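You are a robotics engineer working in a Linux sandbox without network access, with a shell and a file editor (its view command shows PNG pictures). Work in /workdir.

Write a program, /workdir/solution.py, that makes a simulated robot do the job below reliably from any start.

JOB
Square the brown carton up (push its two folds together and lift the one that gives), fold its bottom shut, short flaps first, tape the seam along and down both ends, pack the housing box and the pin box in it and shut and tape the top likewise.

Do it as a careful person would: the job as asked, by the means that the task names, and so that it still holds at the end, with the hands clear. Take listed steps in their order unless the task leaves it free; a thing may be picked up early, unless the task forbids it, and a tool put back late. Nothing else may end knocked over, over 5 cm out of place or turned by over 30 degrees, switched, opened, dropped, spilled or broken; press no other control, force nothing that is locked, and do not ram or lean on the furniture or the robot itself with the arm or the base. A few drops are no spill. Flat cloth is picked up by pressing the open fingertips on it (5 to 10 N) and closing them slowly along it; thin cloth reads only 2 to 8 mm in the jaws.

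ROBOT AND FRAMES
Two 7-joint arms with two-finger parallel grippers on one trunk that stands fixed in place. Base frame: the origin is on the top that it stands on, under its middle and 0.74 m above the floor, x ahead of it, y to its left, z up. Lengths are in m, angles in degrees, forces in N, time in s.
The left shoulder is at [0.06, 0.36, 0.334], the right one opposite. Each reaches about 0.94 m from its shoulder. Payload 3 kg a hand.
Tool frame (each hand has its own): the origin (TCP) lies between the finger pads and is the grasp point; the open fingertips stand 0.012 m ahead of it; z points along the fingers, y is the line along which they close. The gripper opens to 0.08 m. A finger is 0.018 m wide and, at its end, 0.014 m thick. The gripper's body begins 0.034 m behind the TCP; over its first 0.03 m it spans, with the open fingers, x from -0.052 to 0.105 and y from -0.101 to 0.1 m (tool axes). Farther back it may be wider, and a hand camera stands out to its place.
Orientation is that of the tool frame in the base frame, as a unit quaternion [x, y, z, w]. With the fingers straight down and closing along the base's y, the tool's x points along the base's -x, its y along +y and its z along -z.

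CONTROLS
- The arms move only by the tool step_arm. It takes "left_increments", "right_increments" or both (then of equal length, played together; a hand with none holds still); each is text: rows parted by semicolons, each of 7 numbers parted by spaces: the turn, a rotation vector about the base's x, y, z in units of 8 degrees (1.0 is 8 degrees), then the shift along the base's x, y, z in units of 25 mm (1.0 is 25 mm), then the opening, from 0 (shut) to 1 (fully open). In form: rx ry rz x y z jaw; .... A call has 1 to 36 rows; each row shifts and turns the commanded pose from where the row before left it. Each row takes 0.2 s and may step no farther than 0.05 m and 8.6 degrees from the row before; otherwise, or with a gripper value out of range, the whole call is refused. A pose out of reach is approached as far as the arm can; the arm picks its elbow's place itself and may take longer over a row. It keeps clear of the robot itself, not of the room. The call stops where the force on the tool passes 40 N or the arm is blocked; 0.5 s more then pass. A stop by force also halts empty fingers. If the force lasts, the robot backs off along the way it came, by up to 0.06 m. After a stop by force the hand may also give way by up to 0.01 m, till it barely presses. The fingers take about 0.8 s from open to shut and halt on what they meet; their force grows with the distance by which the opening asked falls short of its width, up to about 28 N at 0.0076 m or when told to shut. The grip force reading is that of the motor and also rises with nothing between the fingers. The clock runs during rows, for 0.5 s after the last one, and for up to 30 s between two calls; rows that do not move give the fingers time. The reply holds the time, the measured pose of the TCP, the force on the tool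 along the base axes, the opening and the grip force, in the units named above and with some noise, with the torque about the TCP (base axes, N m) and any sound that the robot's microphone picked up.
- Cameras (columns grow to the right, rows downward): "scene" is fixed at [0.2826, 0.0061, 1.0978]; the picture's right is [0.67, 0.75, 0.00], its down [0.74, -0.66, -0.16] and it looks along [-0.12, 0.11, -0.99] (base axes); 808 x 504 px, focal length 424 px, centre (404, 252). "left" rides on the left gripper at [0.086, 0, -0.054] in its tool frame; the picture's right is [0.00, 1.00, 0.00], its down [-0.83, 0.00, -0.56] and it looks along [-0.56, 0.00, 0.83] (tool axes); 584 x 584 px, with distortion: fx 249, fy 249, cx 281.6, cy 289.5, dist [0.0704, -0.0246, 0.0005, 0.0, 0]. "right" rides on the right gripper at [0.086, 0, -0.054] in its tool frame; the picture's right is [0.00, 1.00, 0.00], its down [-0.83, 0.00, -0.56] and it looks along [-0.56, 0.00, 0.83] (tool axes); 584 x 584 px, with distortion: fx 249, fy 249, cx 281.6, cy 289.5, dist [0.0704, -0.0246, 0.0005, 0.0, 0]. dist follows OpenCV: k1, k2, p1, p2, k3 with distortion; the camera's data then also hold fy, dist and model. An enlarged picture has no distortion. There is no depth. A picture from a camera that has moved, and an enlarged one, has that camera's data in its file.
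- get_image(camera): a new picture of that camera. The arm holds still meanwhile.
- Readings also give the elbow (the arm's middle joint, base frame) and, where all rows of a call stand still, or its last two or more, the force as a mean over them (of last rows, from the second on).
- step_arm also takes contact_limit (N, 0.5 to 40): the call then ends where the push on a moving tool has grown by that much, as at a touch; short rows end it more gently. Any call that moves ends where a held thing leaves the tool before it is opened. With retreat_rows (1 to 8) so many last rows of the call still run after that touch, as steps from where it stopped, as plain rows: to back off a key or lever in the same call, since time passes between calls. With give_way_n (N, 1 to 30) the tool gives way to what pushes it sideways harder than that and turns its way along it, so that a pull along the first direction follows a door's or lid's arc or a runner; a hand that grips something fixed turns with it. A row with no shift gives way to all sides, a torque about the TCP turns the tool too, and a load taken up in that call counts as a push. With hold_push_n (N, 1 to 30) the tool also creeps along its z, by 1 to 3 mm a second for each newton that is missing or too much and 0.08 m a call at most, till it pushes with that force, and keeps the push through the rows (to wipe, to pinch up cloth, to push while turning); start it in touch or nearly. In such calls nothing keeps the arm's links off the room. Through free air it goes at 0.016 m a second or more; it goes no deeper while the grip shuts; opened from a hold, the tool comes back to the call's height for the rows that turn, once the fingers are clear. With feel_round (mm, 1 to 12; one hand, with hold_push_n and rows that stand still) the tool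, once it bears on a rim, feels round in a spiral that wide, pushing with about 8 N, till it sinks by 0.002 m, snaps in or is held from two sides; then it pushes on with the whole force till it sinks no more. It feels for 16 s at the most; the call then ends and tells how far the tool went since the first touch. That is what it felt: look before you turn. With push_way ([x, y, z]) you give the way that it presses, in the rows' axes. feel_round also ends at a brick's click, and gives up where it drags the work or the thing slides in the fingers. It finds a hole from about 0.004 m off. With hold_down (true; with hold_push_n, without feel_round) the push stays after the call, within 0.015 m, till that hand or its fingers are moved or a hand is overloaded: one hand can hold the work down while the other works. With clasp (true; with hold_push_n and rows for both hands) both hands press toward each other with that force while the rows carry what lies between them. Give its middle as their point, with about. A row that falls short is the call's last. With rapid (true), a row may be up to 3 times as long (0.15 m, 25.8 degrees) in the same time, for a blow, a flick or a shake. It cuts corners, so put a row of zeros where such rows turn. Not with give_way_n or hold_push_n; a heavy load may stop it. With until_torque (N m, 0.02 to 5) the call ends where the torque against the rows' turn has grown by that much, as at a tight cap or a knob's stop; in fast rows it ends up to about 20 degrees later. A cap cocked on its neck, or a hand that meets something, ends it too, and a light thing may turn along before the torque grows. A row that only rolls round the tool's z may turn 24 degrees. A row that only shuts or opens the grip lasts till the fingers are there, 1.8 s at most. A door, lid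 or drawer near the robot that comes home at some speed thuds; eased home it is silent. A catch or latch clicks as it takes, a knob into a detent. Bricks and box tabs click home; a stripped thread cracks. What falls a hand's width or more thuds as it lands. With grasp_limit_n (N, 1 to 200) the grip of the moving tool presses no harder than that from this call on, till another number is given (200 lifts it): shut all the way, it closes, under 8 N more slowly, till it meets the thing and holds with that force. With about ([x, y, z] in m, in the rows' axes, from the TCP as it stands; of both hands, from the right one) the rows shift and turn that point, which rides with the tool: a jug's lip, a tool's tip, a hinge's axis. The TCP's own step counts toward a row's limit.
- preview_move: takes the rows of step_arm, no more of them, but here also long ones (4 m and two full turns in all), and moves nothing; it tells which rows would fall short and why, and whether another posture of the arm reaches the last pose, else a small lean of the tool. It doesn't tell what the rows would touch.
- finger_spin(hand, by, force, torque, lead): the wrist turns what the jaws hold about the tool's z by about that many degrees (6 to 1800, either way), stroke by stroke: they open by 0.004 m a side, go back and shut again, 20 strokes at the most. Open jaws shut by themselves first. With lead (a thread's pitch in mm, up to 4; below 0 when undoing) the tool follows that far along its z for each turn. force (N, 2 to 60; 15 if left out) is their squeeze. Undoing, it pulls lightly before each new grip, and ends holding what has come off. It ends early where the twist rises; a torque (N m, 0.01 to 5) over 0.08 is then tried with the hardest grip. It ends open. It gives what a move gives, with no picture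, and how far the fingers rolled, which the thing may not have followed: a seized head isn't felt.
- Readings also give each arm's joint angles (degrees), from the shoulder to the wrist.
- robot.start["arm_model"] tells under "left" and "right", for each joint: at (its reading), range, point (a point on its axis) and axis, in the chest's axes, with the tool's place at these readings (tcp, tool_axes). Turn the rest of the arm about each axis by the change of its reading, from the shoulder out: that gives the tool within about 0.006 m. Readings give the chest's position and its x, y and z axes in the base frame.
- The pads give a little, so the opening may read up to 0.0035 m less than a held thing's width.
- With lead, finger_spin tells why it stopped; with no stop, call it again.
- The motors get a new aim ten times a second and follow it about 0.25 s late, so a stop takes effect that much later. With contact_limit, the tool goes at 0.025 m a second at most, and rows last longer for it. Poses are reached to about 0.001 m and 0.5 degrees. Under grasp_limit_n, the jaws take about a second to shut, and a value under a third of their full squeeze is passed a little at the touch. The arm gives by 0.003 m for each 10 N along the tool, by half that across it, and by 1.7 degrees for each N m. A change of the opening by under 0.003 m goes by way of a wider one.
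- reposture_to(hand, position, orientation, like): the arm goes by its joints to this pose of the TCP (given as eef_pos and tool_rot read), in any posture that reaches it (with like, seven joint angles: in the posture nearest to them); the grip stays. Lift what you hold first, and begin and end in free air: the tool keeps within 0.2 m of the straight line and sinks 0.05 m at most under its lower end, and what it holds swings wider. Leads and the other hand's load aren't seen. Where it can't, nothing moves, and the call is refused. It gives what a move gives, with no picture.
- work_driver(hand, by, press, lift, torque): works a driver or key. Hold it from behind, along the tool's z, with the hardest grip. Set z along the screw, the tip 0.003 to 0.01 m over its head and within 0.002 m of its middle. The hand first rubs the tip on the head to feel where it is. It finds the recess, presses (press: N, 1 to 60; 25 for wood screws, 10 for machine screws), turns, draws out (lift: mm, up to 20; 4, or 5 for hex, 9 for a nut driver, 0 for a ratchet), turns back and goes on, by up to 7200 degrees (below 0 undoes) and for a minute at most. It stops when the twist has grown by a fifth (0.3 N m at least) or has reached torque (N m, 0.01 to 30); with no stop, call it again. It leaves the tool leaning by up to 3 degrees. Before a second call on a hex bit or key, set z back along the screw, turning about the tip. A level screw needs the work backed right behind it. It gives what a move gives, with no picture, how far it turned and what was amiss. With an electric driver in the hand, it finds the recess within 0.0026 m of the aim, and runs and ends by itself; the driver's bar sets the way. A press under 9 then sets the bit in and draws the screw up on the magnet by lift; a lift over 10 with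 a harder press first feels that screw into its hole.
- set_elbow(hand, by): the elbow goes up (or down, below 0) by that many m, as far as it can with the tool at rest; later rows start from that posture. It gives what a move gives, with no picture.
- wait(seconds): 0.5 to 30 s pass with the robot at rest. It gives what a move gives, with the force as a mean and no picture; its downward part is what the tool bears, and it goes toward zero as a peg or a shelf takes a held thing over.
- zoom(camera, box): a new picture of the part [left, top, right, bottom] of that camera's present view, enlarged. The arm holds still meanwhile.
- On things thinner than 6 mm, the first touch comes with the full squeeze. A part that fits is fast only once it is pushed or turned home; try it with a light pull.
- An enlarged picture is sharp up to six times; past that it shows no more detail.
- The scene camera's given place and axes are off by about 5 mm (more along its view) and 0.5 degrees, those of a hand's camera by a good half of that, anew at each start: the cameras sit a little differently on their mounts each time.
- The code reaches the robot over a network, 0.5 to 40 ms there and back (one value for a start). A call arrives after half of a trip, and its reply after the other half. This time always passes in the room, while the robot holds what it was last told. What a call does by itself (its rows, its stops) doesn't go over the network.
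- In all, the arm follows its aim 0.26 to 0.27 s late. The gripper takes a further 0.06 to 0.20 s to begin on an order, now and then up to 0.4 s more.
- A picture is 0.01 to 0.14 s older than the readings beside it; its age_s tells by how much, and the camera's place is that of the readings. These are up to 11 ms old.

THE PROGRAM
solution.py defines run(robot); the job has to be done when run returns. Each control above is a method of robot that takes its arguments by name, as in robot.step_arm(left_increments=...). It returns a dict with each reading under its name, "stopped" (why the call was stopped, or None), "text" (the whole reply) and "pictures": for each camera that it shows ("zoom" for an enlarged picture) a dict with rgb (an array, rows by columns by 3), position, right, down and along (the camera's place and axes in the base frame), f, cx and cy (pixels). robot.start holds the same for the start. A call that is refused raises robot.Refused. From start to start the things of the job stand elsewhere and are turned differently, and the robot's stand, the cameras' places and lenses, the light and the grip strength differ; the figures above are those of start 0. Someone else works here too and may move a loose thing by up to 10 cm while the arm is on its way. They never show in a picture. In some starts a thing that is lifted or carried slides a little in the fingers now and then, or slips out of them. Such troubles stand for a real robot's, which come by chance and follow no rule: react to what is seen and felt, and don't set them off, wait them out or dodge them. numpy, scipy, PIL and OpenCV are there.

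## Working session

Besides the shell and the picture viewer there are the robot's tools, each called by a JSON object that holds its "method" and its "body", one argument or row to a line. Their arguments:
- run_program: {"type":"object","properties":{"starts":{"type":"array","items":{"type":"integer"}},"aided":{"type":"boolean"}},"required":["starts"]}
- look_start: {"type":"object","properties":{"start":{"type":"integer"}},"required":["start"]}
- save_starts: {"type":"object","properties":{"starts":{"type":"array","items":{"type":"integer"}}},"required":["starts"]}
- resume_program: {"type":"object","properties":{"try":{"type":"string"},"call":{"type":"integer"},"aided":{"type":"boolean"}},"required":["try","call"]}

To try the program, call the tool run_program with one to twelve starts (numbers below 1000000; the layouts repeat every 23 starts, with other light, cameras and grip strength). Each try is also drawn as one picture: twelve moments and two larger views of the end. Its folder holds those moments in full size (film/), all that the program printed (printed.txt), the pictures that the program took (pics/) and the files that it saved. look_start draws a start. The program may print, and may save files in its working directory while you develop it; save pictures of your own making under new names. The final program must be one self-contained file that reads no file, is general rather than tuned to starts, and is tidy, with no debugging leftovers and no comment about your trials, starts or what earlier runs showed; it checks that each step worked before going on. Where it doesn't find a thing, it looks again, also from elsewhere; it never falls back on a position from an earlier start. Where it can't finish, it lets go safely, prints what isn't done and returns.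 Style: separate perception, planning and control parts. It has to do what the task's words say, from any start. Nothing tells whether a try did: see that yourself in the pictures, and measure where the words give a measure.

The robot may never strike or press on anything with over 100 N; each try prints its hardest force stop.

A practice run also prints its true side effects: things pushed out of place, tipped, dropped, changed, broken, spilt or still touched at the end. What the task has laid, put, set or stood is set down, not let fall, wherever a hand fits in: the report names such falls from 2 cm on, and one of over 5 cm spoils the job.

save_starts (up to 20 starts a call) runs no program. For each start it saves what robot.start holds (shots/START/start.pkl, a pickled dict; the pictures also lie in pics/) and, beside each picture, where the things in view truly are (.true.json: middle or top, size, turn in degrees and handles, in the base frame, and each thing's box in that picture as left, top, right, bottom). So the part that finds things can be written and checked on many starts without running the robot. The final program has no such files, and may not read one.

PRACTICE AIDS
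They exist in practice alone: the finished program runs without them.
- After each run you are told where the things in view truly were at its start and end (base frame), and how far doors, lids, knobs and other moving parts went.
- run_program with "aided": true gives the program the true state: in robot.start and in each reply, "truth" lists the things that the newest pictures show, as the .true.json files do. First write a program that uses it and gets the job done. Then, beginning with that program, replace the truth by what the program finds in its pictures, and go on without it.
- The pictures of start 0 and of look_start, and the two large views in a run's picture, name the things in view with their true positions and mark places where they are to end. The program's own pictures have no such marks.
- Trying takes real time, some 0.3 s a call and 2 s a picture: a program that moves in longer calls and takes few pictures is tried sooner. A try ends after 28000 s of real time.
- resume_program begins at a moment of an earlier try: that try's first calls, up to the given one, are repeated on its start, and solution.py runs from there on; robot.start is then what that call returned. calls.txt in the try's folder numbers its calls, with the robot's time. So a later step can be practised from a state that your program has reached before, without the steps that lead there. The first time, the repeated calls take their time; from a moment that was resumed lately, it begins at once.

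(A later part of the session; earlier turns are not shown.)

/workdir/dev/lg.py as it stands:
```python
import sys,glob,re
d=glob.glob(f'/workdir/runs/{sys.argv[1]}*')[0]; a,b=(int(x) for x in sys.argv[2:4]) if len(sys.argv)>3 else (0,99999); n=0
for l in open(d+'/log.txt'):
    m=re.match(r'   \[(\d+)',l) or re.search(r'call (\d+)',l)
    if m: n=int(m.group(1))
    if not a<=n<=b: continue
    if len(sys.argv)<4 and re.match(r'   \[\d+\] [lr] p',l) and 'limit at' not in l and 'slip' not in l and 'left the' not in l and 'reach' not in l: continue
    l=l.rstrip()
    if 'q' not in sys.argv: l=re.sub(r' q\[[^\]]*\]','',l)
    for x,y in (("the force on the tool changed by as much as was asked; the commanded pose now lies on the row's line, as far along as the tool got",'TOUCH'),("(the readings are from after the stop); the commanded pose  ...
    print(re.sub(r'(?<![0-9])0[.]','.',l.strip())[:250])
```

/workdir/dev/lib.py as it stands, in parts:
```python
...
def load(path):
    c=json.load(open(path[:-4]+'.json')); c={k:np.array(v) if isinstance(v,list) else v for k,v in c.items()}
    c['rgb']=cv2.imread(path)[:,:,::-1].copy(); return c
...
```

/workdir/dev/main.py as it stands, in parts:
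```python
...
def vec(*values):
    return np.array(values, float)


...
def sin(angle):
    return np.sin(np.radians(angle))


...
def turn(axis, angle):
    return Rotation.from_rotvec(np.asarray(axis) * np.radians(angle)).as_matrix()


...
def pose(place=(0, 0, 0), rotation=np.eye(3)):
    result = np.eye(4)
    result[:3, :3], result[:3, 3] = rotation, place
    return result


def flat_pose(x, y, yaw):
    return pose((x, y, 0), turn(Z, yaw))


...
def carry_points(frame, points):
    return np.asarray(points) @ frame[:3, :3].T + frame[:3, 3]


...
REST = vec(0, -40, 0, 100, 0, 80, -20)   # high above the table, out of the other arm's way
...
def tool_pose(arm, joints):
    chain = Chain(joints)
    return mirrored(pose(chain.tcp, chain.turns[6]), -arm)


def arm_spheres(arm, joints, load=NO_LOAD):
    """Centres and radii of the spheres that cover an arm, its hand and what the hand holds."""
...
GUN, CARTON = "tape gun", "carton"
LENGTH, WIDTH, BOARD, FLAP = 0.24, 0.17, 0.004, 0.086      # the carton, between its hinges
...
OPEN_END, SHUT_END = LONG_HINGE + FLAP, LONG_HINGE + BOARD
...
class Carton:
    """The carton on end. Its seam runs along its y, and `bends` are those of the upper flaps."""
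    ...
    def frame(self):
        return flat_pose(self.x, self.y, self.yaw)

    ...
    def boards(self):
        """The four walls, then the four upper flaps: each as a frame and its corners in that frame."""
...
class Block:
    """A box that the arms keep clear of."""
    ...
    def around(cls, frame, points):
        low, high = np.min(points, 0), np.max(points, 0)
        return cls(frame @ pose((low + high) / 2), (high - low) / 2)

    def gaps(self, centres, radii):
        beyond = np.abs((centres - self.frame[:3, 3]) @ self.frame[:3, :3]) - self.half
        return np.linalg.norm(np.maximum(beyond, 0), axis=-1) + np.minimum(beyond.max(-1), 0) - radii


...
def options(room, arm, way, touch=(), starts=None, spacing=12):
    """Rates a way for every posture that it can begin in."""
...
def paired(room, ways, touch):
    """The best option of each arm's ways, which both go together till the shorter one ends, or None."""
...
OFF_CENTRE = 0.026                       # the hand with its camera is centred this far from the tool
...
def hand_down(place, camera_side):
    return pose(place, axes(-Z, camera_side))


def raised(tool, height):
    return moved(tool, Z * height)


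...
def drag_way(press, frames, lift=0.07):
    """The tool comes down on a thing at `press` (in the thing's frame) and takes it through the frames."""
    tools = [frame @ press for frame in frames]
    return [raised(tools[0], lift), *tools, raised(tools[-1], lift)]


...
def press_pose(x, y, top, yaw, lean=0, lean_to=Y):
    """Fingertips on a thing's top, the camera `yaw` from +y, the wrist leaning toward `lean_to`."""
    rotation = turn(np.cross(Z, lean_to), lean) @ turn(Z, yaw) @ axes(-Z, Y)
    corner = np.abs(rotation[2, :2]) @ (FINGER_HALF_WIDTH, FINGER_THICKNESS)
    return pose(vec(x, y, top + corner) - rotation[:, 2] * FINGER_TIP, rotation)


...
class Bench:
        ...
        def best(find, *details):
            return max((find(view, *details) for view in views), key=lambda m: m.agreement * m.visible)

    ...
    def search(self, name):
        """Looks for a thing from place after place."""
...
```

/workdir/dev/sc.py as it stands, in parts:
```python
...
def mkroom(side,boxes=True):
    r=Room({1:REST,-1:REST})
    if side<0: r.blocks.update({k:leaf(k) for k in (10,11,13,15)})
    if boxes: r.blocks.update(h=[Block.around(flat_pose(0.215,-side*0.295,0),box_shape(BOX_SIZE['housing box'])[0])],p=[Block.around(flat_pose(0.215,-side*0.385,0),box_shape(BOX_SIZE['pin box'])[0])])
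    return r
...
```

```bash
cd /workdir; python3 dev/lg.py 077_start6 | grep -v -e REFUSED -e "plan " | cut -c1-175 | sed -n '1,200p' | grep -n -e '==' -e While -e taped -e stopped | head -70
```

```text
1:== 0 look the table over call 0 t 0
2:== 1 set the boxes aside call 20 t 34
6:== 2 square the carton up call 55 t 106
13:== 3 stand it bottom up call 141 t 291
15:== 4 fold the bottom's short flaps call 165 t 339
18:[188] r p[.2221,.1211,.1618] F[.5,.2,.6] o.0111  stopped in row 2 (right hand): the held thing left the tool; the commanded pose is now the measured one
19:While trying to fold the bottom's short flaps: a short flap escaped the pinch.
23:While trying to fold the bottom's short flaps: a flap did not follow the fingertips.
25:[243] l p[.205,-.0996,.164] F[.9,-.7,1.0] o.0285  stopped in row 2 (left hand): the held thing left the tool; the commanded pose is now the measured one
26:[244] l p[.2051,-.0995,.1641] F[.7,.3,.0] o.0094  stopped in row 2 (left hand): the held thing left the tool; the commanded pose is now the measured one
27:While trying to fold the bottom's short flaps: a short flap escaped the pinch.
29:== 5 fold the bottom's long flaps call 270 t 551
32:While trying to fold the bottom's long flaps: a flap did not follow the fingertips.
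36:== 6 tape the bottom call 318 t 650
44:While trying to tape the bottom: the carton does not come to its place.
51:While trying to tape the bottom: the right arm found no way.
53:[514|pic39] seam_taped True |
54:[516|pic40] end_taped True |
55:[533|pic41] end_taped True |
56:== 7 turn the carton upright call 533 t 1153
60:== 8 pack the boxes call 569 t 1230
64:While trying to pack the boxes: stopped in row 9 (left hand): the arm was blocked (forearm on something outside); the commanded pose is now the measured one.
68:While trying to pack the boxes: stopped in row 8 (left hand): the arm was blocked (forearm on something outside); the commanded pose is now the measured one.
72:While trying to pack the boxes: stopped in row 10 (left hand): the arm was blocked (forearm on something outside); the commanded pose is now the measured one.
76:While trying to pack the boxes: stopped in row 9 (left hand): the arm was blocked (forearm on something outside); the commanded pose is now the measured one.
80:While trying to pack the boxes: stopped in row 10 (left hand): the arm was blocked (forearm on something outside); the commanded pose is now the measured one.
91:== 9 fold the top's short flaps call 730 t 1631
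96:While trying to fold the top's short flaps: a flap did not follow the fingertips.
98:While trying to fold the top's short flaps: the fingertips missed a flap's edge.
100:While trying to fold the top's short flaps: the fingertips missed a flap's edge.
102:== 10 fold the top's long flaps call 812 t 1807
106:== 11 tape the top call 841 t 1869
112:[951|pic75] seam_taped True |
113:[957|pic76] end_taped True |
114:[964|pic77] end_taped True |
115:== reached 12 call 964 t 2137
```

View /workdir/runs/077_start6/film.png

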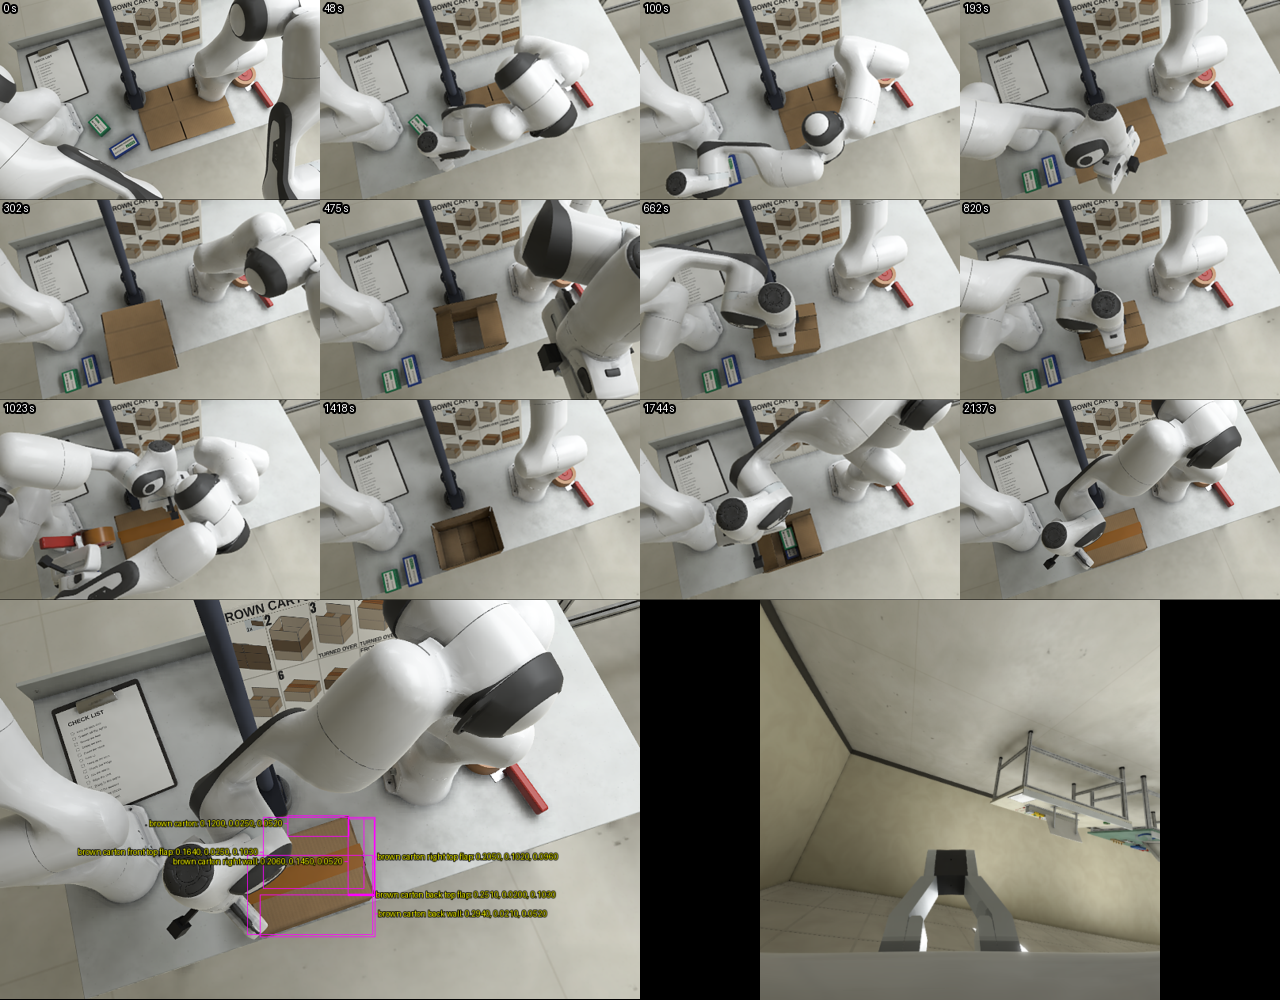

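```bash
cd /workdir; cat > dev/tr.py <<'EOF'
"""compact fit lines: tr.py RUN first last"""
import sys,glob,re
d=glob.glob(f'/workdir/runs/{sys.argv[1]}')[0]; a,b=int(sys.argv[2]),int(sys.argv[3]); n=0
for l in open(d+'/log.txt'):
    m=re.match(r'   \[(\d+)',l) or re.search(r'call (\d+)',l)
    if m: n=int(m.group(1))
    if not a<=n<=b: continue
    if 'fit_carton' in l:
        v=eval(re.search(r'fit_carton (\[.*?\])',l).group(1)); ins=re.search(r'inside:(\S+ \S+ \S+)',l); fl=re.findall(r'[fklr][BT]:-?\d+',l)
        print(re.search(r'\[\d+\|pic\d+\]',l).group(0),f'fit {v[0]:.3f} {v[1]:.3f} y{v[2]:.1f} s{v[3]:.1f}',[round(x) for x in v[4:]],re.search(r' a\d\S+ v\S+',l).group(0),'|',ins and ins.group(1),*[f for f in fl if abs(int(f[3:]))>3])
    elif l.startswith(('While','==')): print(l.rstrip()[:130])
EOF
sed -i "s/d=glob.glob(f'\/workdir\/runs\/{sys.argv\[1\]}\*')\[0\]/d=sorted(glob.glob(f'\/workdir\/runs\/{sys.argv[1]}*'))[0]/" dev/lg.py
python3 dev/tr.py 077_start6 141 533; python3 dev/tr.py 077_start6 730 870;  python3 dev/tr.py 077_start15 130 300; python3 dev/tr.py 077_start1 130 330
```

```text
== 3 stand it bottom up call 141 t 291
[165|pic13] fit 0.197 0.002 y0.6 s-8.3 [0, 0, 1, 1]  a1.00 v1.00 | None
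== 4 fold the bottom's short flaps call 165 t 339
[168|pic14] fit 0.196 0.002 y0.8 s-8.2 [0, 0, 1, 1]  a0.99 v1.00 | None
[181|pic15] fit 0.187 0.004 y-4.7 s-1.8 [46, 0, 0, -1]  a1.00 v1.00 | None
While trying to fold the bottom's short flaps: a short flap escaped the pinch.
[202|pic16] fit 0.192 0.016 y-3.6 s-2.2 [46, 1, 1, -1]  a1.00 v1.00 | None
[220|pic17] fit 0.191 0.029 y-4.6 s-2.3 [95, 3, 1, -1]  a0.97 v1.00 | None
[230|pic18] fit 0.189 0.026 y-4.5 s-2.4 [95, 23, -1, 0]  a0.95 v1.00 | None
While trying to fold the bottom's short flaps: a flap did not follow the fingertips.
[236|pic19] fit 0.188 0.024 y-4.7 s-2.2 [95, 47, -1, 0]  a0.98 v1.00 | None
While trying to fold the bottom's short flaps: a short flap escaped the pinch.
[257|pic20] fit 0.189 0.014 y-6.1 s-2.4 [95, 48, -1, 0]  a0.96 v1.00 | None
== 5 fold the bottom's long flaps call 270 t 551
[275|pic21] fit 0.193 0.005 y-8.4 s-2.2 [95, 95, -1, -1]  a1.00 v1.00 | None
[286|pic22] fit 0.196 0.004 y-9.8 s-0.9 [95, 95, 20, -1]  a0.96 v1.00 | None
While trying to fold the bottom's long flaps: a flap did not follow the fingertips.
[294|pic23] fit 0.199 0.004 y-9.7 s-1.0 [95, 95, 20, -1]  a1.00 v1.00 | None
[305|pic24] fit 0.197 0.005 y-9.9 s-1.6 [95, 95, 47, -1]  a0.96 v1.00 | None
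[318|pic25] fit 0.186 0.002 y-9.2 s-2.2 [94, 95, 48, 47]  a0.97 v1.00 | None
== 6 tape the bottom call 318 t 650
[321|pic26] fit 0.186 0.002 y-9.2 s-2.3 [94, 95, 48, 47]  a0.96 v1.00 | None
[332|pic27] fit 0.190 0.024 y-6.2 s-1.0 [94, 95, 47, 47]  a1.00 v1.00 | None
[342|pic28] fit 0.191 0.023 y-6.0 s-0.2 [94, 95, 47, 47]  a1.00 v1.00 | None
[352|pic29] fit 0.191 0.024 y-5.5 s1.3 [94, 95, 47, 46]  a1.00 v1.00 | None
[362|pic30] fit 0.190 0.023 y-5.1 s2.0 [94, 95, 47, 46]  a1.00 v1.00 | None
[372|pic31] fit 0.191 0.024 y-4.9 s2.2 [94, 95, 47, 46]  a1.00 v1.00 | None
[382|pic32] fit 0.191 0.024 y-4.4 s2.2 [94, 95, 48, 46]  a1.00 v1.00 | None
While trying to tape the bottom: the carton does not come to its place.
[391|pic33] fit 0.191 0.025 y-4.5 s2.2 [94, 95, 47, 46]  a0.99 v1.00 | None
[401|pic34] fit 0.190 0.024 y-4.0 s2.3 [94, 95, 48, 46]  a1.00 v1.00 | None
[411|pic35] fit 0.191 0.023 y-3.7 s2.1 [94, 95, 47, 47]  a1.00 v1.00 | None
[421|pic36] fit 0.190 0.024 y-3.5 s2.3 [94, 95, 47, 46]  a0.99 v1.00 | None
[431|pic37] fit 0.190 0.024 y-3.5 s2.2 [94, 95, 48, 46]  a1.00 v1.00 | None
While trying to tape the bottom: the right arm found no way.
[514|pic39] fit 0.187 0.024 y-2.1 s1.9 [90, 90, 90, 90]  a0.89 v1.00 | None
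== 7 turn the carton upright call 533 t 1153
[730|pic60] fit 0.225 0.003 y-0.7 s-2.0 [3, 0, 1, 1]  a0.96 v1.00 | None
== 9 fold the top's short flaps call 730 t 1631
[732|pic61] fit 0.225 0.003 y-1.0 s-2.0 [3, 0, 1, 1]  a0.95 v1.00 | None
[742|pic62] fit 0.222 0.000 y-0.8 s-2.1 [46, 1, 0, 1]  a1.00 v1.00 | None
[759|pic63] fit 0.221 0.003 y-0.6 s-2.1 [95, 4, 1, 2]  a0.97 v1.00 | None
[769|pic64] fit 0.222 0.002 y-0.3 s-2.0 [95, 23, -1, 4]  a0.86 v1.00 | None
While trying to fold the top's short flaps: a flap did not follow the fingertips.
[775|pic65] fit 0.219 -0.000 y-0.4 s-2.1 [95, 26, -1, 4]  a0.82 v1.00 | None
While trying to fold the top's short flaps: the fingertips missed a flap's edge.
[787|pic66] fit 0.219 -0.001 y-0.5 s-2.1 [95, 28, -1, 3]  a0.83 v1.00 | None
While trying to fold the top's short flaps: the fingertips missed a flap's edge.
[799|pic67] fit 0.219 -0.001 y-0.4 s-2.1 [95, 36, -1, 3]  a0.84 v1.00 | None
== 10 fold the top's long flaps call 812 t 1807
[817|pic68] fit 0.222 -0.003 y-0.8 s-1.9 [95, 95, -1, 2]  a1.00 v1.00 | None
[828|pic69] fit 0.232 -0.003 y-0.1 s-2.2 [95, 95, 49, 2]  a0.96 v1.00 | None
[841|pic70] fit 0.230 -0.006 y0.7 s-2.2 [95, 95, 48, 50]  a0.98 v1.00 | None
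== 11 tape the top call 841 t 1869
[844|pic71] fit 0.230 -0.007 y0.7 s-2.2 [95, 95, 48, 50]  a0.98 v1.00 | None
[855|pic72] fit 0.210 0.023 y1.0 s-2.0 [95, 95, 47, 48]  a0.99 v1.00 | None
[865|pic73] fit 0.209 0.023 y0.3 s-2.1 [95, 95, 47, 47]  a0.98 v1.00 | None
== 3 stand it bottom up call 137 t 280
[157|pic12] fit 0.202 -0.000 y0.5 s-2.1 [1, 1, -1, 2]  a0.88 v1.00 | None
== 4 fold the bottom's short flaps call 157 t 323
[160|pic13] fit 0.202 -0.000 y0.5 s-2.1 [1, 1, -1, 3]  a0.89 v1.00 | None
[170|pic14] fit 0.202 0.003 y0.0 s-1.9 [1, 22, 0, 2]  a0.96 v1.00 | None
While trying to fold the bottom's short flaps: a flap did not follow the fingertips.
[177|pic15] fit 0.203 0.006 y-0.0 s-1.8 [3, 47, 0, 1]  a0.97 v1.00 | None
[195|pic16] fit 0.202 -0.000 y-0.5 s-2.0 [3, 95, 1, 1]  a0.97 v1.00 | None
[206|pic17] fit 0.208 0.001 y-0.2 s-1.9 [22, 95, 1, -1]  a0.96 v1.00 | None
While trying to fold the bottom's short flaps: a flap did not follow the fingertips.
[214|pic18] fit 0.203 0.004 y-0.3 s-1.7 [47, 95, 1, -1]  a0.98 v1.00 | None
== 5 fold the bottom's long flaps call 227 t 461
[232|pic19] fit 0.203 0.018 y-2.0 s-1.0 [95, 95, 1, -1]  a0.96 v1.00 | None
[243|pic20] fit 0.213 0.019 y-1.1 s-2.0 [95, 95, 49, -2]  a1.00 v1.00 | None
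[256|pic21] fit 0.201 0.020 y-1.2 s-2.1 [95, 95, 47, 49]  a0.99 v1.00 | None
== 6 tape the bottom call 256 t 522
[259|pic22] fit 0.202 0.019 y-1.3 s-2.2 [95, 95, 47, 49]  a0.97 v1.00 | None
[270|pic23] fit 0.205 -0.019 y-2.0 s-2.2 [95, 95, 46, 47]  a0.98 v1.00 | None
While trying to tape the bottom: stopped in row 8 (left hand): the force on the tool passed its limit at 42 N (the readings are fr
== 3 stand it bottom up call 140 t 291
[162|pic13] fit 0.199 0.004 y-0.1 s-1.3 [0, 0, 1, 1]  a0.93 v1.00 | None
== 4 fold the bottom's short flaps call 162 t 338
[165|pic14] fit 0.199 0.004 y0.0 s-1.3 [0, 0, 1, 1]  a0.93 v1.00 | None
[177|pic15] fit 0.201 0.000 y-0.5 s-2.7 [22, 0, 1, 0]  a0.99 v1.00 | None
While trying to fold the bottom's short flaps: a flap did not follow the fingertips.
[184|pic16] fit 0.203 0.005 y-0.6 s-2.5 [47, 0, 1, -1]  a0.99 v1.00 | None
[202|pic17] fit 0.199 0.014 y-2.7 s-2.3 [95, 4, 1, 0]  a0.98 v1.00 | None
[213|pic18] fit 0.196 0.015 y-2.3 s-2.2 [95, 22, -1, 1]  a0.94 v1.00 | None
While trying to fold the bottom's short flaps: a flap did not follow the fingertips.
[221|pic19] fit 0.197 0.011 y-2.5 s-2.3 [95, 47, -1, 0]  a0.97 v1.00 | None
== 5 fold the bottom's long flaps call 234 t 478
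[239|pic20] fit 0.201 0.001 y-3.5 s-2.0 [95, 95, -1, -1]  a0.99 v1.00 | None
[249|pic21] fit 0.204 0.002 y-3.5 s-2.3 [95, 95, 47, -1]  a0.99 v1.00 | None
[261|pic22] fit 0.192 -0.004 y-3.2 s-2.2 [95, 95, 47, 47]  a0.98 v1.00 | None
== 6 tape the bottom call 261 t 536
[263|pic23] fit 0.193 -0.004 y-3.1 s-2.2 [95, 95, 48, 46]  a0.98 v1.00 | None
[273|pic24] fit 0.192 0.027 y-1.3 s-1.9 [95, 95, 46, 45]  a0.99 v1.00 | None
While trying to tape the bottom: the tape was not cut.
```

```bash
cd /workdir; python3 dev/lg.py 077_start6 478 512 q | grep -v fit_ | cut -c1-230; python3 dev/lg.py 077_start6 569 600 q | grep -v fit_ | cut -c1-230
```

```text
[484] r p[.1403,.1114,.2354] F[-1.1,.1,.0] o.0001 q[-124,3,-148,138,-32,49,-68]
[485] r p[.141,.1115,.2119] F[.0,.2,.2] o.0001 q[-125,0,-148,139,-35,47,-64] {lim: 30}
[486] r p[.1407,.1118,.2031] F[.1,-5.7,17.7] o.0001 q[-125,-1,-148,139,-37,46,-63] {push: 18,'hold_down': True}
[487] l p[.1759,-.1937,.3528] F[-.8,-.8,3.9] o.0218 q[30,38,37,90,46,109,103] r p[.1407,.1118,.2031] F[.6,-6.7,17.0] o.0001 q[-125,-1,-148,139,-37,46,-63] {push: 8}
[488] l p[.1753,-.2197,.3476] F[1.1,-1.7,-2.7] o.0218 q[33,42,37,84,46,108,106] r p[.1403,.1124,.2033] F[.2,-3.6,15.7] o.0001 q[-125,-1,-148,139,-37,46,-63] {push: 8}
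[489] l p[.1738,-.2362,.3308] F[-.4,.4,-4.9] o.0218 q[36,47,36,79,45,108,110] r p[.1403,.1122,.2032] F[.6,-3.2,18.9] o.0001 q[-125,-1,-148,139,-37,46,-63]
[490] l p[.174,-.2306,.3305] F[.5,-2.8,-4.2] o.0218 q[35,46,36,81,45,108,108] r p[.1405,.113,.2033] F[.6,-.6,18.4] o.0001 q[-125,-1,-148,139,-37,46,-63] {push: 6}
[491] l p[.1744,-.2276,.275] F[-.1,-5.3,-2.6] o.0218 q[36,49,34,82,42,106,103] r p[.1406,.1131,.2032] F[-.2,-1.0,17.2] o.0001 q[-125,-1,-148,139,-37,46,-63] {push: 6} heard: rip,rip
[492] l p[.1746,-.227,.2749] F[.7,-5.5,-3.9] o.0218 q[36,49,34,82,42,106,103] r p[.1406,.1131,.2032] F[.4,-1.1,17.1] o.0001 q[-125,-1,-148,139,-37,46,-63] {push: 6}
[493] l p[.1764,-.1942,.3008] F[.4,-4.5,-1.6] o.0218 q[30,41,37,92,44,104,87] r p[.1406,.1128,.2031] F[.4,-1.8,17.4] o.0001 q[-125,-1,-148,139,-37,46,-63] {push: 6} heard: snap
[494] l p[.1755,-.2126,.3103] F[-.2,.1,-3.7] o.0218 q[32,43,37,87,44,105,91] r p[.1406,.1128,.2031] F[-.3,-1.7,18.2] o.0001 q[-125,-1,-148,139,-37,46,-63]
[495] r p[.1407,.1103,.226] F[-.1,-.8,.0] o.0001 q[-125,2,-148,139,-33,48,-66]
While trying to tape the bottom: the right arm found no way.
[496] l p[.1759,-.2253,.3216] F[-.3,-.1,-4.3] o.0218 q[33,45,38,84,44,105,93]
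[497] r p[.1407,.112,.2961] F[.8,.7,.2] o.0001 q[-131,11,-142,136,-23,55,-77]
[498] r p[.1407,.1107,.3212] F[-.4,.3,.3] o.0001 q[-130,14,-143,134,-20,58,-80]
[498] plan left .39 [-88,14,36,158,140,-22,-4]
[500] REFUSED left [-63,15,34,101,105,17,19] [-115,0,37,109,135,-28,-19] jm:5.000 dex:.008 base:.277@0/10 s6-8 self:.282@9/10 s14-4 other:.039@0/10 s0-18
[501] l p[.5658,.8682,.4549] F[.6,-.3,-3.0] o.0218 q[-66,11,26,103,112,9,12]
[505] l p[.1252,.562,.0448] F[.3,.2,-4.3] o.0218 q[-78,19,28,160,126,-18,13]
[506] l p[.1256,.5629,.031] F[.3,-.3,-3.8] o.0218 q[-70,21,22,160,121,-15,20] {lim: 2.5} stopped in row 10 (left hand): TOUCH
[507] l p[.1252,.5621,.0308] F[-.2,-.5,-.1] o.0599 q[-70,21,22,160,121,-15,20]
[508] l p[.125,.5634,.0829] F[-.6,-.2,-.5] o.0599 q[-95,13,41,158,142,-24,-6]
== 8 pack the boxes call 569 t 1230
[571|pic45] find_box [.25,-.268,180.627] a1.00 v.76 |
[573] l p[.4117,.3598,.7911] F[.1,-.7,-.3] o.0757 q[0,-40,0,100,0,80,-20]
[573] plan left .34 [49,32,29,103,-20,49,-92]
[576|pic46] find_box [.251,-.269,180.428] a1.00 v1.00 |
[576] plan left .34 [49,33,30,103,-21,50,-92]
[577] l p[.2304,-.2678,.0808] F[-.6,-.2,-.8] o.0757 q[51,41,26,103,-26,42,-89]
[578] l p[.2287,-.2705,.0223] F[-.5,.0,-.3] o.0757 q[53,48,23,100,-29,38,-87] {lim: 6}
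[579] l p[.2287,-.2704,.0224] F[.7,-1.1,.0] o.0521 q[53,48,23,100,-29,38,-87]
[580] l p[.1799,.001,.1882] F[.1,-.3,-.9] o.0521 q[40,-17,34,159,16,36,-120]
[581] l p[.1803,.0007,.0441] F[.2,-.1,-.6] o.0521 q[43,16,20,156,-34,10,-84]
[582] l p[.18,-.0008,.0441] F[-.7,-.4,.4] o.0521 q[44,16,20,156,-34,10,-83] {lim: 2.5} the left forearm leant on something,up to 42 N stopped in row 9 (left hand): the arm was blocked (forearm on something outside); the commanded 
[583] l p[.2289,-.2681,.1733] F[-.1,.7,-.6] o.0521 q[45,33,34,103,-23,51,-90]
[584] l p[.2302,-.2683,.039] F[1.3,-.5,-.5] o.0521 q[50,47,27,101,-31,40,-86]
[585] l p[.2289,-.2684,.0223] F[1.4,.9,.0] o.0521 q[50,49,26,100,-32,39,-85] {lim: 2.5} stopped in row 11 (left hand): TOUCH
While trying to pack the boxes: stopped in row 9 (left hand): the arm was blocked (forearm on something outside); the commanded pose is now the measured one.
[586] l p[.2293,-.2673,.0224] F[.6,.6,.0] o.0639 q[50,49,26,100,-32,39,-85]
[587] l p[.2285,-.269,.202] F[.6,-.1,-.1] o.0639 q[43,31,36,102,-22,54,-91]
[594|pic47] find_box [.0,.0,.0] a.00 v.00 |
[597] l p[.4119,.3602,.7901] F[-.2,-1.0,.5] o.0759 q[0,-40,0,100,0,80,-20]
[597] plan left .34 [38,37,42,102,-31,52,-86]
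[600|pic48] find_box [.252,-.267,.485] a1.00 v1.00 |
[600] plan left .34 [38,37,42,102,-31,52,-86]
```

```bash
cd /workdir; python3 dev/lg.py 077_start15 270 320 q | grep -v fit_ | cut -c1-200;  python3 dev/lg.py 077_start4 54 90 | cut -c1-150; python3 dev/lg.py 077_start4 | grep find_flat | cut -c1-100
```

```text
[273] l p[.2,-.0985,.2808] F[.5,-.3,.2] o.0593 q[18,-29,62,152,56,20,-33]
[274] l p[.2008,-.0997,.2145] F[-.6,-1.3,6.7] o.0593 q[9,-10,76,154,53,0,-34] {lim: 30}
[275] l p[.2017,-.101,.2035] F[.5,5.1,21.0] o.0586 q[0,-6,84,154,47,-4,-29] {push: 18,'hold_down': True}
[276] l p[.2011,-.0997,.2039] F[.3,-1.1,7.9] o.059 q[2,-6,82,154,48,-4,-30] {push: 9.0,'hold_down': True}
[277] l p[.2014,-.0997,.2037] F[-.6,.7,9.5] rp
[278] l p[.2014,-.0997,.2036] F[.1,-.1,9.6] rp
[279|pic24] find_gun [.247,-.489,3.766] a.95 v1.00 |
[279] plan right .44 [70,-6,-140,166,-143,-8,69]
[280] l p[.2015,-.0997,.2036] F[-.3,-.8,8.6] rp
[281] l p[.2015,-.0997,.2036] F[-1.1,1.2,9.4] rp
[282] l p[.2015,-.0997,.2036] F[-.2,-.2,8.4] rp
[283] l p[.2014,-.0997,.2035] F[-.5,2.3,10.5] rp
[284] l p[.2014,-.0998,.2035] F[-.1,2.4,9.8] o.0593 q[1,-6,82,154,48,-4,-30] r p[.2034,-.5066,.075] F[-.5,.7,.1] o.0607 q[70,-6,-141,166,-144,-8,69]
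[285] l p[.2014,-.0998,.2035] F[.5,2.5,9.6] o.0594 q[1,-6,82,154,48,-4,-30] r p[.2032,-.5079,.0305] F[-.6,-.5,-.4] o.0607 q[70,-20,-146,165,-142,4,62] {lim: 6}
[286] l p[.2014,-.0999,.2035] F[1.0,2.0,8.2] o.0594 q[1,-6,82,154,48,-4,-30] r p[.2033,-.508,.0305] F[-.3,-.6,.2] o.0219 q[70,-20,-145,165,-143,4,62]
[287] l p[.2013,-.0999,.2035] F[.0,2.4,9.7] o.0594 q[1,-6,82,154,48,-4,-30] r p[.2041,-.5067,.0744] F[-.2,-.1,-4.1] o.0219 q[69,-6,-141,168,-138,-7,62]
[288] l p[.2013,-.1,.2035] F[-.1,2.6,9.8] rp
[289] l p[.2013,-.1,.2035] F[.6,.8,9.4] rp
[290] l p[.2013,-.1,.2035] F[.9,.7,8.2] rp
[291] l p[.2013,-.1001,.2035] F[-1.4,.8,9.3] rp
[292] l p[.2012,-.1001,.2035] F[-.6,.7,9.3] rp
[293] l p[.2012,-.1001,.2035] F[-.7,1.1,8.5] o.0597 q[1,-6,82,154,48,-4,-30] r p[.2151,.2761,.2468] F[.0,.2,-4.5] o.0219 q[39,61,33,66,42,105,103]
[294] l p[.2007,-.1004,.2031] F[-.5,2.3,14.3] o.0597 q[1,-6,83,154,47,-4,-30] {push: 18,'hold_down': True}
[295] l p[.2007,-.1007,.2031] F[-.3,2.7,14.6] o.0597 q[1,-6,83,154,47,-4,-30] r p[.2146,.2616,.2468] F[.3,2.9,-4.3] o.0219 q[37,58,33,71,42,104,100] {lim: 3} stopped in row 10 (right hand): TOUCH
[296] l p[.2016,-.1019,.2032] F[-.1,4.2,28.0] o.0597 q[-1,-6,84,154,46,-4,-28] r p[.2144,.2593,.2469] F[-.5,4.0,-3.2] o.0221 q[37,57,33,72,42,104,100] {push: 7}
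[297] l p[.2013,-.1015,.2032] F[-2.2,4.3,25.4] o.0594 q[0,-6,83,155,45,-4,-28] r p[.214,.2426,.3212] F[.1,2.5,-4.0] o.0223 q[32,48,36,78,45,104,96] {push: 7} heard: rip,rip
[298] l p[.202,-.1015,.2034] F[-.3,5.6,26.7] o.0594 q[0,-6,83,155,44,-4,-27] r p[.2139,.2112,.3515] F[.4,-.3,-4.3] o.0219 q[27,40,38,87,46,104,87]
[299] r p[.2141,.2109,.3461] F[-.4,-.5,-3.2] o.0219 q[27,40,38,87,46,104,88] {push: 8} heard: rip stopped in row 8 (left hand): FORCE 42 N
While trying to tape the bottom: stopped in row 8 (left hand): FORCE 42 N .
[300] r p[.2138,.2225,.3579] F[.2,-.4,-4.5] o.0219 q[28,41,38,84,46,105,90]
[301] l p[.2026,-.1012,.2724] F[-.2,.3,-.6] o.0593 q[19,-24,62,152,54,16,-32]
[302] REFUSED left [40,-69,33,166,52,13,-2] [34,-94,4,169,101,13,31] jm:5.000 dex:.045 other:.034 base:.203@9/10 s8-8 self:.111@9/10 s14-1 other:.034@6/10 s22-23
[303] l p[.2547,.11,.5835] F[.3,.9,-.7] o.0593 q[40,-78,20,168,67,11,14]
[308] r p[.313,.2231,.4863] F[.5,.5,-4.3] o.0219 q[31,54,40,46,48,123,112]  heard: snap
[308] plan right .45 [-110,7,43,165,-152,-8,82]
[314] r p[.2035,-.5065,.0471] F[-.6,.2,-4.0] o.0219 q[-107,15,35,165,-144,-1,66]
[315] r p[.2027,-.5067,.0369] F[.1,.6,-4.6] o.0219 q[-107,18,34,165,-145,2,66] {lim: 2.5} stopped in row 7 (right hand): TOUCH
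[316] r p[.2035,-.5073,.037] F[.4,.1,.5] o.0599 q[-107,18,34,165,-144,2,65]
[317] r p[.2037,-.5064,.0865] F[.3,.1,-.3] o.0599 q[-110,2,39,167,-140,-11,66]
[55|pic9] find_box [.196,.15,86.086] a.88 v1.00 |
[55] plan right .39 [6,43,73,123,-52,55,23]
[56] r p[.1988,.1725,.079] F[.1,.1,.5] o.0762
[57] r p[.1967,.1731,.024] F[-.1,-.2,.5] o.0762 {lim: 6}
[58] r p[.1967,.1732,.0241] F[.8,-.2,.5] o.0517
[59] r p[.2723,.2676,.0399] F[.2,.6,-.1] o.0517
[60] r p[.2735,.268,.0244] F[-.5,.6,.1] o.0517 {lim: 2.5} stopped in row 10 (right hand): TOUCH
[61] r p[.2734,.267,.0244] F[-.2,-.1,-.4] o.0638
[62] r p[.2724,.2682,.0986] F[-.1,-.5,.2] o.0638
== 2 square the carton up call 62 t 114
[68|pic10] find_flat_carton [.205,-.166,18.627] a.84 v.67 |
[70] l p[.237,-.1024,.094] F[-.2,.6,.0] o.0799
[71] l p[.2369,-.1027,.0356] F[-.5,1.0,-.1] o.0799 {lim: 10}
[72] l p[.2369,-.1036,.0253] F[.0,-.5,-1.0] o.0799 {lim: 2.5} stopped in row 7 (left hand): TOUCH
[73] l p[.2369,-.1037,.025] F[-1.0,.0,4.1] o.0799 {push: 6}
[74] l p[.2568,.0188,.0249] F[.5,-2.4,5.7] o.0799 {push: 6}
[75] l p[.2554,.0197,.0916] F[.9,1.0,.7] o.0799
[77|pic11] find_flat_carton [.214,-.05,12.406] a.76 v.97 |
While trying to square the carton up: the arms cannot both get at it.
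[78] l p[.2353,-.0093,.3597] F[-.3,-.4,.0] o.0799
[79] r p[.4118,-.3603,.7909] F[-.7,1.2,.1] o.0757
[85|pic12] find_flat_carton [.214,-.05,12.679] a.77 v.86 |
While trying to square the carton up: the arms cannot both get at it.
[86] l p[.2441,-.0304,.3606] F[-.5,-.3,-.7] o.0799
[87] r p[.4118,-.3601,.7907] F[.7,-.4,-.9] o.0797
[68|pic10] find_flat_carton [.205,-.166,18.627] a.84 v.67 |
[77|pic11] find_flat_carton [.214,-.05,12.406] a.76 v.97 |
[85|pic12] find_flat_carton [.214,-.05,12.679] a.77 v.86 |
[94|pic13] find_flat_carton [.215,-.05,12.679] a.77 v.86 |
[103|pic14] find_flat_carton [.215,-.05,12.737] a.77 v.86 |
[112|pic15] find_flat_carton [.215,-.05,12.653] a.77 v.87 |
[121|pic16] find_flat_carton [.215,-.05,12.66] a.77 v.86 |
```

```bash
cd /workdir; python3 dev/lg.py 077_start6 569 730 q | grep -e 'lim: 2.5' -e fit_carton | cut -c1-150 | grep -v "p\[.2[0-9]*,-" ; python3 dev/lg.py 077_start1 q | grep -e 'forearm' | cut -c1-130;  cat > /tmp/t.py <<'EOF'
import sys; sys.path.insert(0,'/workdir/dev')
from sc import *
q=vec(44,16,20,156,-34,10,-83)
c,r=arm_spheres(1,q); print(tool_pose(1,q).round(3)); print(np.c_[c,r][5:18].round(3))
EOF
python3 /tmp/t.py; ls runs/077_start6/film runs/077_start1/film; grep -n "forearm" runs/077_start6/printed.txt | head -3
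```

```text
[569|pic44] fit_carton [.208,.0,-.738,-2.187,1.241,.62,1.176,1.214] a.95 v1.00 |
[571|pic45] fit_carton [.208,-.0,-.719,-2.239,1.723,.624,1.608,1.196] a.95 v1.00 |
[582] l p[.18,-.0008,.0441] F[-.7,-.4,.4] o.0521 q[44,16,20,156,-34,10,-83] {lim: 2.5} the left forearm leant on something,up to 42 N stopped in row 9
[594|pic47] fit_carton [.209,.001,-.79,-2.081,1.967,-.073,1.939,1.062] a.99 v1.00 |
[606] l p[.1819,.0018,.0462] F[-.2,-.4,-1.0] o.0517 q[31,18,30,156,-45,12,-76] {lim: 2.5} the left forearm leant on something,up to 53 N stopped in ro
[618|pic49] fit_carton [.211,.002,-.67,-2.032,2.489,-.131,1.945,1.005] a.97 v1.00 |
[630] l p[.1865,.0006,.0431] F[.2,.2,-.8] o.0521 q[42,16,20,156,-34,10,-85] {lim: 2.5} the left forearm leant on something,up to 43 N stopped in row 1
[640|pic51] fit_carton [.216,.003,-.843,-2.003,2.827,-.21,1.78,.833] a.95 v1.00 |
[652] l p[.1879,.0006,.0443] F[-.5,.1,-.3] o.0515 q[41,16,21,156,-36,11,-84] {lim: 2.5} the left forearm leant on something,up to 51 N stopped in row 
[664|pic53] fit_carton [.216,.003,-.895,-2.02,2.75,-.264,1.563,.936] a.95 v1.00 |
[676] l p[.1908,.0001,.0442] F[-.3,.2,-1.0] o.0517 q[45,16,18,156,-31,9,-88] {lim: 2.5} the left forearm leant on something,up to 45 N stopped in row 
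[687|pic55] fit_carton [.22,.003,-.997,-2.051,2.824,-.263,1.374,.773] a.96 v1.00 |
[699] l p[.1934,.002,.031] F[-.2,.2,-1.1] o.0518 q[47,18,15,155,-33,8,-87] {lim: 2.5} the left forearm leant on something,up to 41 N stopped in row 9 
[706|pic57] fit_carton [.221,.003,-1.145,-2.075,2.907,-.259,1.069,1.051] a.96 v1.00 |
[708|pic58] fit_carton [.221,.003,-1.131,-1.992,3.049,-.227,1.217,1.038] a.93 v1.00 |
[721] l p[.1972,.0024,.0645] F[-.3,.3,-3.2] o.0556 q[-24,65,77,150,-88,62,-58] {lim: 2.5} stopped in row 14 (left hand): TOUCH
[730|pic60] fit_carton [.225,.003,-.724,-2.041,3.156,-.278,1.359,1.038] a.96 v1.00 |
While trying to pack the boxes: stopped in row 10 (left hand): the arm was blocked (forearm on something outside); the commanded p
While trying to pack the boxes: stopped in row 9 (left hand): the arm was blocked (forearm on something outside); the commanded po
While trying to pack the boxes: stopped in row 9 (left hand): the arm was blocked (forearm on something outside); the commanded po
While trying to pack the boxes: stopped in row 10 (left hand): the arm was blocked (forearm on something outside); the commanded p
While trying to pack the boxes: stopped in row 8 (left hand): the arm was blocked (forearm on something outside); the commanded po
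While trying to pack the boxes: stopped in row 10 (left hand): the arm was blocked (forearm on something outside); the commanded p
[[ 1.     0.003  0.007  0.18 ]
 [ 0.003 -1.    -0.008 -0.003]
 [ 0.007  0.008 -1.     0.045]
 [ 0.     0.     0.     1.   ]]
[[ 0.112  0.205  0.621  0.062]
 [ 0.201  0.25   0.612  0.062]
 [ 0.193  0.142  0.556  0.06 ]
 [ 0.192  0.127  0.478  0.06 ]
 [ 0.142  0.123  0.418  0.045]
 [ 0.111  0.117  0.369  0.035]
 [ 0.111  0.106  0.31   0.04 ]
 [ 0.115  0.095  0.251  0.052]
 [ 0.189  0.086  0.251  0.055]
 [ 0.178 -0.001  0.292  0.047]
 [ 0.179 -0.002  0.242  0.047]
 [ 0.179 -0.002  0.192  0.047]
 [ 0.179 -0.002  0.162  0.047]]
runs/077_start1/film:
00_0s.png
01_48s.png
02_100s.png
03_193s.png
04_302s.png
05_470s.png
06_649s.png
07_799s.png
08_994s.png
09_1364s.png
10_1685s.png
11_2060s.png

runs/077_start6/film:
00_0s.png
01_48s.png
02_100s.png
03_193s.png
04_302s.png
05_475s.png
06_662s.png
07_820s.png
08_1023s.png
09_1418s.png
10_1744s.png
11_2137s.png
4:While trying to pack the boxes: stopped in row 9 (left hand): the arm was blocked (forearm on something outside); the commanded pose is now the measured one.
5:While trying to pack the boxes: stopped in row 8 (left hand): the arm was blocked (forearm on something outside); the commanded pose is now the measured one.
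6:While trying to pack the boxes: stopped in row 10 (left hand): the arm was blocked (forearm on something outside); the commanded pose is now the measured one.
```

```bash
cd /workdir; cat > /tmp/t.py <<'EOF'
import sys; sys.path.insert(0,'/workdir/dev')
from sc import *
import main
for side in (1,-1):
  room=mkroom(side,False); C=Carton(0.203,0,0,SHUT_END+0.0015); room.blocks[CARTON]=[Block.around(*b) for b in C.boards()]
  for tilt in (0,10,-10,20,-20):
    for cam in (0,180):
      for z in (0.028,0.033):
        R=turn(Y,tilt)
        put=C.frame@flat_pose(0,0,cam)@pose((0,0,z+0.065))@pose(rotation=R)@hand_down((-OFF_CENTRE,0,-0.065),X)
        put[2,3]=z
        o=options(room,side,[raised(put,0.2),put],(CARTON,'table'),spacing=5)
        res=[]
        for x in o:
            if x.score<=-0.5: continue
            c,r=arm_spheres(side,x.path[-1]); r=r.copy(); r[12]=0.062; r[13]=0.058
            g=min(b.gaps(c[:14],r[:14]).min() for b in room.blocks[CARTON]); res.append((min(x.score,g/0.03),x.score,g,x.path[-1].round().astype(int).tolist()))
        res.sort(reverse=True); print(side,tilt,cam,z,*([f'{res[0][0]:.2f} s{res[0][1]:.2f} g{res[0][2]:.3f} {res[0][3]}'] if res else []))
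EOF
python3 /tmp/t.py
```

```text
1 0 0 0.028 -0.25 s-0.03 g-0.007 [71, 18, 0, 157, -2, 5, -107]
1 0 0 0.033 -0.09 s0.07 g-0.003 [72, 17, 0, 158, 0, 6, -108]
1 0 180 0.028 -0.23 s0.03 g-0.007 [40, 21, 17, 152, -36, 10, 91]
1 0 180 0.033 -0.10 s0.17 g-0.003 [38, 20, 19, 152, -36, 11, 92]
1 10 0 0.028 0.02 s0.14 g0.001 [-130, -19, -159, 156, 15, 11, -125]
1 10 0 0.033 0.17 s0.30 g0.005 [-132, -18, -157, 156, 14, 12, -123]
1 10 180 0.028 -0.67 s-0.49 g-0.020 [-158, -25, -147, 147, -77, 22, 127]
1 10 180 0.033 -0.50 s-0.50 g-0.015 [-21, 67, 72, 147, -101, 67, 127]
1 -10 0 0.028 -0.45 s-0.35 g-0.014 [-77, -21, 152, 158, -6, 1, -97]
1 -10 0 0.033 -0.32 s-0.22 g-0.010 [-76, -20, 151, 158, -6, 2, -97]
1 -10 180 0.028 -0.06 s-0.06 g0.001 [24, 24, 33, 152, -18, 15, 73]
1 -10 180 0.033 -0.06 s-0.06 g0.006 [23, 23, 34, 152, -17, 15, 72]
1 20 0 0.028 0.25 s0.49 g0.008 [43, 20, 27, 153, 31, 19, -141]
1 20 0 0.033 0.42 s0.65 g0.013 [39, 19, 30, 153, 28, 20, -138]
1 20 180 0.028
1 20 180 0.033
1 -20 0 0.028
1 -20 0 0.033
1 -20 180 0.028
1 -20 180 0.033
-1 0 0 0.028 -0.25 s-0.03 g-0.007 [71, 18, 0, 157, -2, 5, -107]
-1 0 0 0.033 -0.09 s0.07 g-0.003 [72, 17, 0, 158, 0, 6, -108]
-1 0 180 0.028 -0.23 s0.03 g-0.007 [40, 21, 17, 152, -36, 10, 91]
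-1 0 180 0.033 -0.10 s0.17 g-0.003 [38, 20, 19, 152, -36, 11, 92]
-1 10 0 0.028 0.02 s0.14 g0.001 [-130, -19, -159, 156, 15, 11, -125]
-1 10 0 0.033 0.17 s0.30 g0.005 [-132, -18, -157, 156, 14, 12, -123]
-1 10 180 0.028 -0.67 s-0.49 g-0.020 [-158, -25, -147, 147, -77, 22, 127]
-1 10 180 0.033 -0.50 s-0.50 g-0.015 [159, -67, -108, 147, -101, 67, 127]
-1 -10 0 0.028 -0.45 s-0.35 g-0.014 [-77, -21, 152, 158, -6, 1, -97]
-1 -10 0 0.033 -0.32 s-0.22 g-0.010 [-76, -20, 151, 158, -6, 2, -97]
-1 -10 180 0.028 -0.06 s-0.06 g0.001 [24, 24, 33, 152, -18, 15, 73]
-1 -10 180 0.033 -0.06 s-0.06 g0.006 [23, 23, 34, 152, -17, 15, 72]
-1 20 0 0.028 0.25 s0.49 g0.008 [43, 20, 27, 153, 31, 19, -141]
-1 20 0 0.033 0.42 s0.65 g0.013 [39, 19, 30, 153, 28, 20, -138]
-1 20 180 0.028
-1 20 180 0.033
-1 -20 0 0.028
-1 -20 0 0.033
-1 -20 180 0.028
-1 -20 180 0.033
```

```bash
cd /workdir; cat > /tmp/t.py <<'EOF'
import sys; sys.path.insert(0,'/workdir/dev')
from sc import *
import main
side=1
room=mkroom(side,False); C=Carton(0.203,0,0,SHUT_END+0.0015); room.blocks[CARTON]=[Block.around(*b) for b in C.boards()]
for cam in (0,180):
  for tilt in (0,8,-8):
    for roll in (0,6,-6,10,-10):
        z=0.029+0.027*sin(abs(roll))
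        put=C.frame@pose((0,0,z),turn(X,roll))@flat_pose(0,0,cam)@pose((0,0,0.065))@pose(rotation=turn(Y,tilt))@hand_down((-OFF_CENTRE,0,-0.065),X)
        put[2,3]=z
        o=options(room,side,[raised(put,0.18),put],(CARTON,'table'),spacing=5)
        res=[]
        for x in o:
            if x.score<=-0.5: continue
            c,r=arm_spheres(side,x.path[-1]); r=r.copy(); r[12]=0.062; r[13]=0.058
            g=np.min([b.gaps(c[:18],r[:18]) for b in room.blocks[CARTON]],0); res.append((min(x.score,g.min()/0.03),x.score,g.min(),x.path[-1].round().astype(int).tolist(),g.argmin()))
        res.sort(reverse=True)
        if res and res[0][0]>0: print(cam,'tilt',tilt,'roll',roll,f'{res[0][0]:.2f} s{res[0][1]:.2f} g{res[0][2]:.3f} {res[0][3]} sphere {res[0][4]}')
EOF
python3 /tmp/t.py; grep -h "lim.*2.5" runs/07[2345]*/printed.txt 2>/dev/null | head -5 | cut -c1-150
```

```text
0 tilt 0 roll 6 0.17 s0.40 g0.005 [4, 35, 56, 148, -66, 35, -61] sphere 12
0 tilt 0 roll 10 0.40 s0.40 g0.012 [-19, 88, 77, 145, -94, 89, -54] sphere 17
0 tilt 8 roll 6 0.30 s0.62 g0.009 [-3, 42, 60, 148, -63, 38, -67] sphere 12
0 tilt 8 roll 10 0.58 s0.65 g0.017 [-5, 48, 64, 145, -64, 48, -65] sphere 13
0 tilt -8 roll 6 0.03 s0.03 g0.001 [-21, 95, 77, 148, -106, 97, -53] sphere 16
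0 tilt -8 roll 10 0.03 s0.03 g0.001 [-73, -20, 150, 153, -1, 18, -102] sphere 16
180 tilt 0 roll 6 0.37 s0.40 g0.011 [22, 24, 35, 148, -46, 24, 99] sphere 12
180 tilt 0 roll 10 0.40 s0.40 g0.012 [17, 26, 41, 146, -47, 32, 100] sphere 17
180 tilt 8 roll 6 0.03 s0.36 g0.001 [46, 20, 14, 149, -49, 20, 105] sphere 12
180 tilt 8 roll 10 0.47 s0.55 g0.014 [24, 24, 36, 145, -57, 32, 110] sphere 12
180 tilt -8 roll 0 0.03 s0.03 g0.001 [26, 23, 31, 152, -22, 14, 77] sphere 16
180 tilt -8 roll 6 0.03 s0.03 g0.001 [18, 25, 39, 148, -31, 24, 86] sphere 16
180 tilt -8 roll -6 0.03 s0.03 g0.001 [104, 22, -30, 149, 70, 22, 7] sphere 16
180 tilt -8 roll 10 0.03 s0.03 g0.001 [17, 26, 41, 146, -31, 31, 87] sphere 16
180 tilt -8 roll -10 0.03 s0.03 g0.001 [-79, -21, 152, 149, 79, 20, -2] sphere 16
```

```bash
cd /workdir; cat > /tmp/t.py <<'EOF'
import sys; sys.path.insert(0,'/workdir/dev')
from sc import *
import main,pickle
_,_,job=pickle.load(open('/workdir/runs/077_start4/state_2.pkl','rb')); room=job.room; side=job.side
room.joints.update({1:REST,-1:REST}); T=(CARTON,'table')
goal=flat_pose(0.205,side*0.03,0)
for fr_ in (flat_pose(.214,-.05,12.5),flat_pose(.214,-.05,18),flat_pose(.2,-.01,-10)):
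  job.bench.put(CARTON,fr_)
  for span,dx in ((0.12,0),(0.12,0.04),(0.15,0.04),(0.14,0.06)):
    ways={arm:[drag_way(press_pose(0,0,3*BOARD,yaw),[pose((*carry_points(f,Y*(arm*span-side*0.03)+X*dx)[:2],0)) for f in (fr_,goal)]) for yaw in (90,270)] for arm in (1,-1)}
    p=paired(room,ways,T)
    print(span,dx,p and [round(o.score,2) for o in p.values()])
    if not p:
      for arm in (1,-1):
        for w in ways[arm]: print('   ',arm,best(room,arm,w,T)[:200])
EOF
python3 /tmp/t.py
```

```text
0.12 0 None
    1 0.52 n2 [101, 17, -44, 146, -152, -25, -147]->[95, 15, -43, 148, -153, -24, -152] jm:8.386 dex:0.046
    1 0.52 n1 [101, 17, -44, 146, -152, -25, 33]->[95, 15, -43, 148, -153, -24, 28] jm:8.386 dex:0.046
    -1 0.57 n3 [15, 16, 45, 147, 152, -24, -96]->[22, 15, 44, 148, 153, -24, -89] jm:9.093 dex:0.043
    -1 0.57 n3 [15, 16, 45, 147, 152, -24, 84]->[22, 15, 44, 148, 153, -24, 91] jm:9.093 dex:0.043
0.12 0.04 [np.float64(0.34), np.float64(0.4)]
0.15 0.04 [np.float64(0.56), np.float64(0.5)]
0.14 0.06 [np.float64(0.47), np.float64(0.45)]
0.12 0 [np.float64(0.22), np.float64(0.53)]
0.12 0.04 [np.float64(0.47), np.float64(0.44)]
0.15 0.04 [np.float64(0.55), np.float64(0.44)]
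0.14 0.06 [np.float64(0.49), np.float64(0.46)]
0.12 0 None
    1 0.57 n3 [15, 15, 46, 148, 152, -24, -94]->[21, 16, 45, 148, 152, -24, -88] jm:9.197 dex:0.041
    1 0.54 n3 [15, 15, 46, 148, 152, -24, 86]->[21, 16, 45, 148, 152, -24, 92] jm:8.575 dex:0.041
    -1 0.53 n2 [29, 16, 43, 146, 152, -25, -83]->[20, 16, 47, 148, 151, -24, -87] jm:8.490 dex:0.044
    -1 0.53 n1 [101, 17, -44, 146, -152, -25, 32]->[96, 15, -44, 148, -153, -24, 27] jm:8.418 dex:0.045
0.12 0.04 [np.float64(0.47), np.float64(0.34)]
0.15 0.04 [np.float64(0.53), np.float64(0.56)]
0.14 0.06 [np.float64(0.46), np.float64(0.48)]
```

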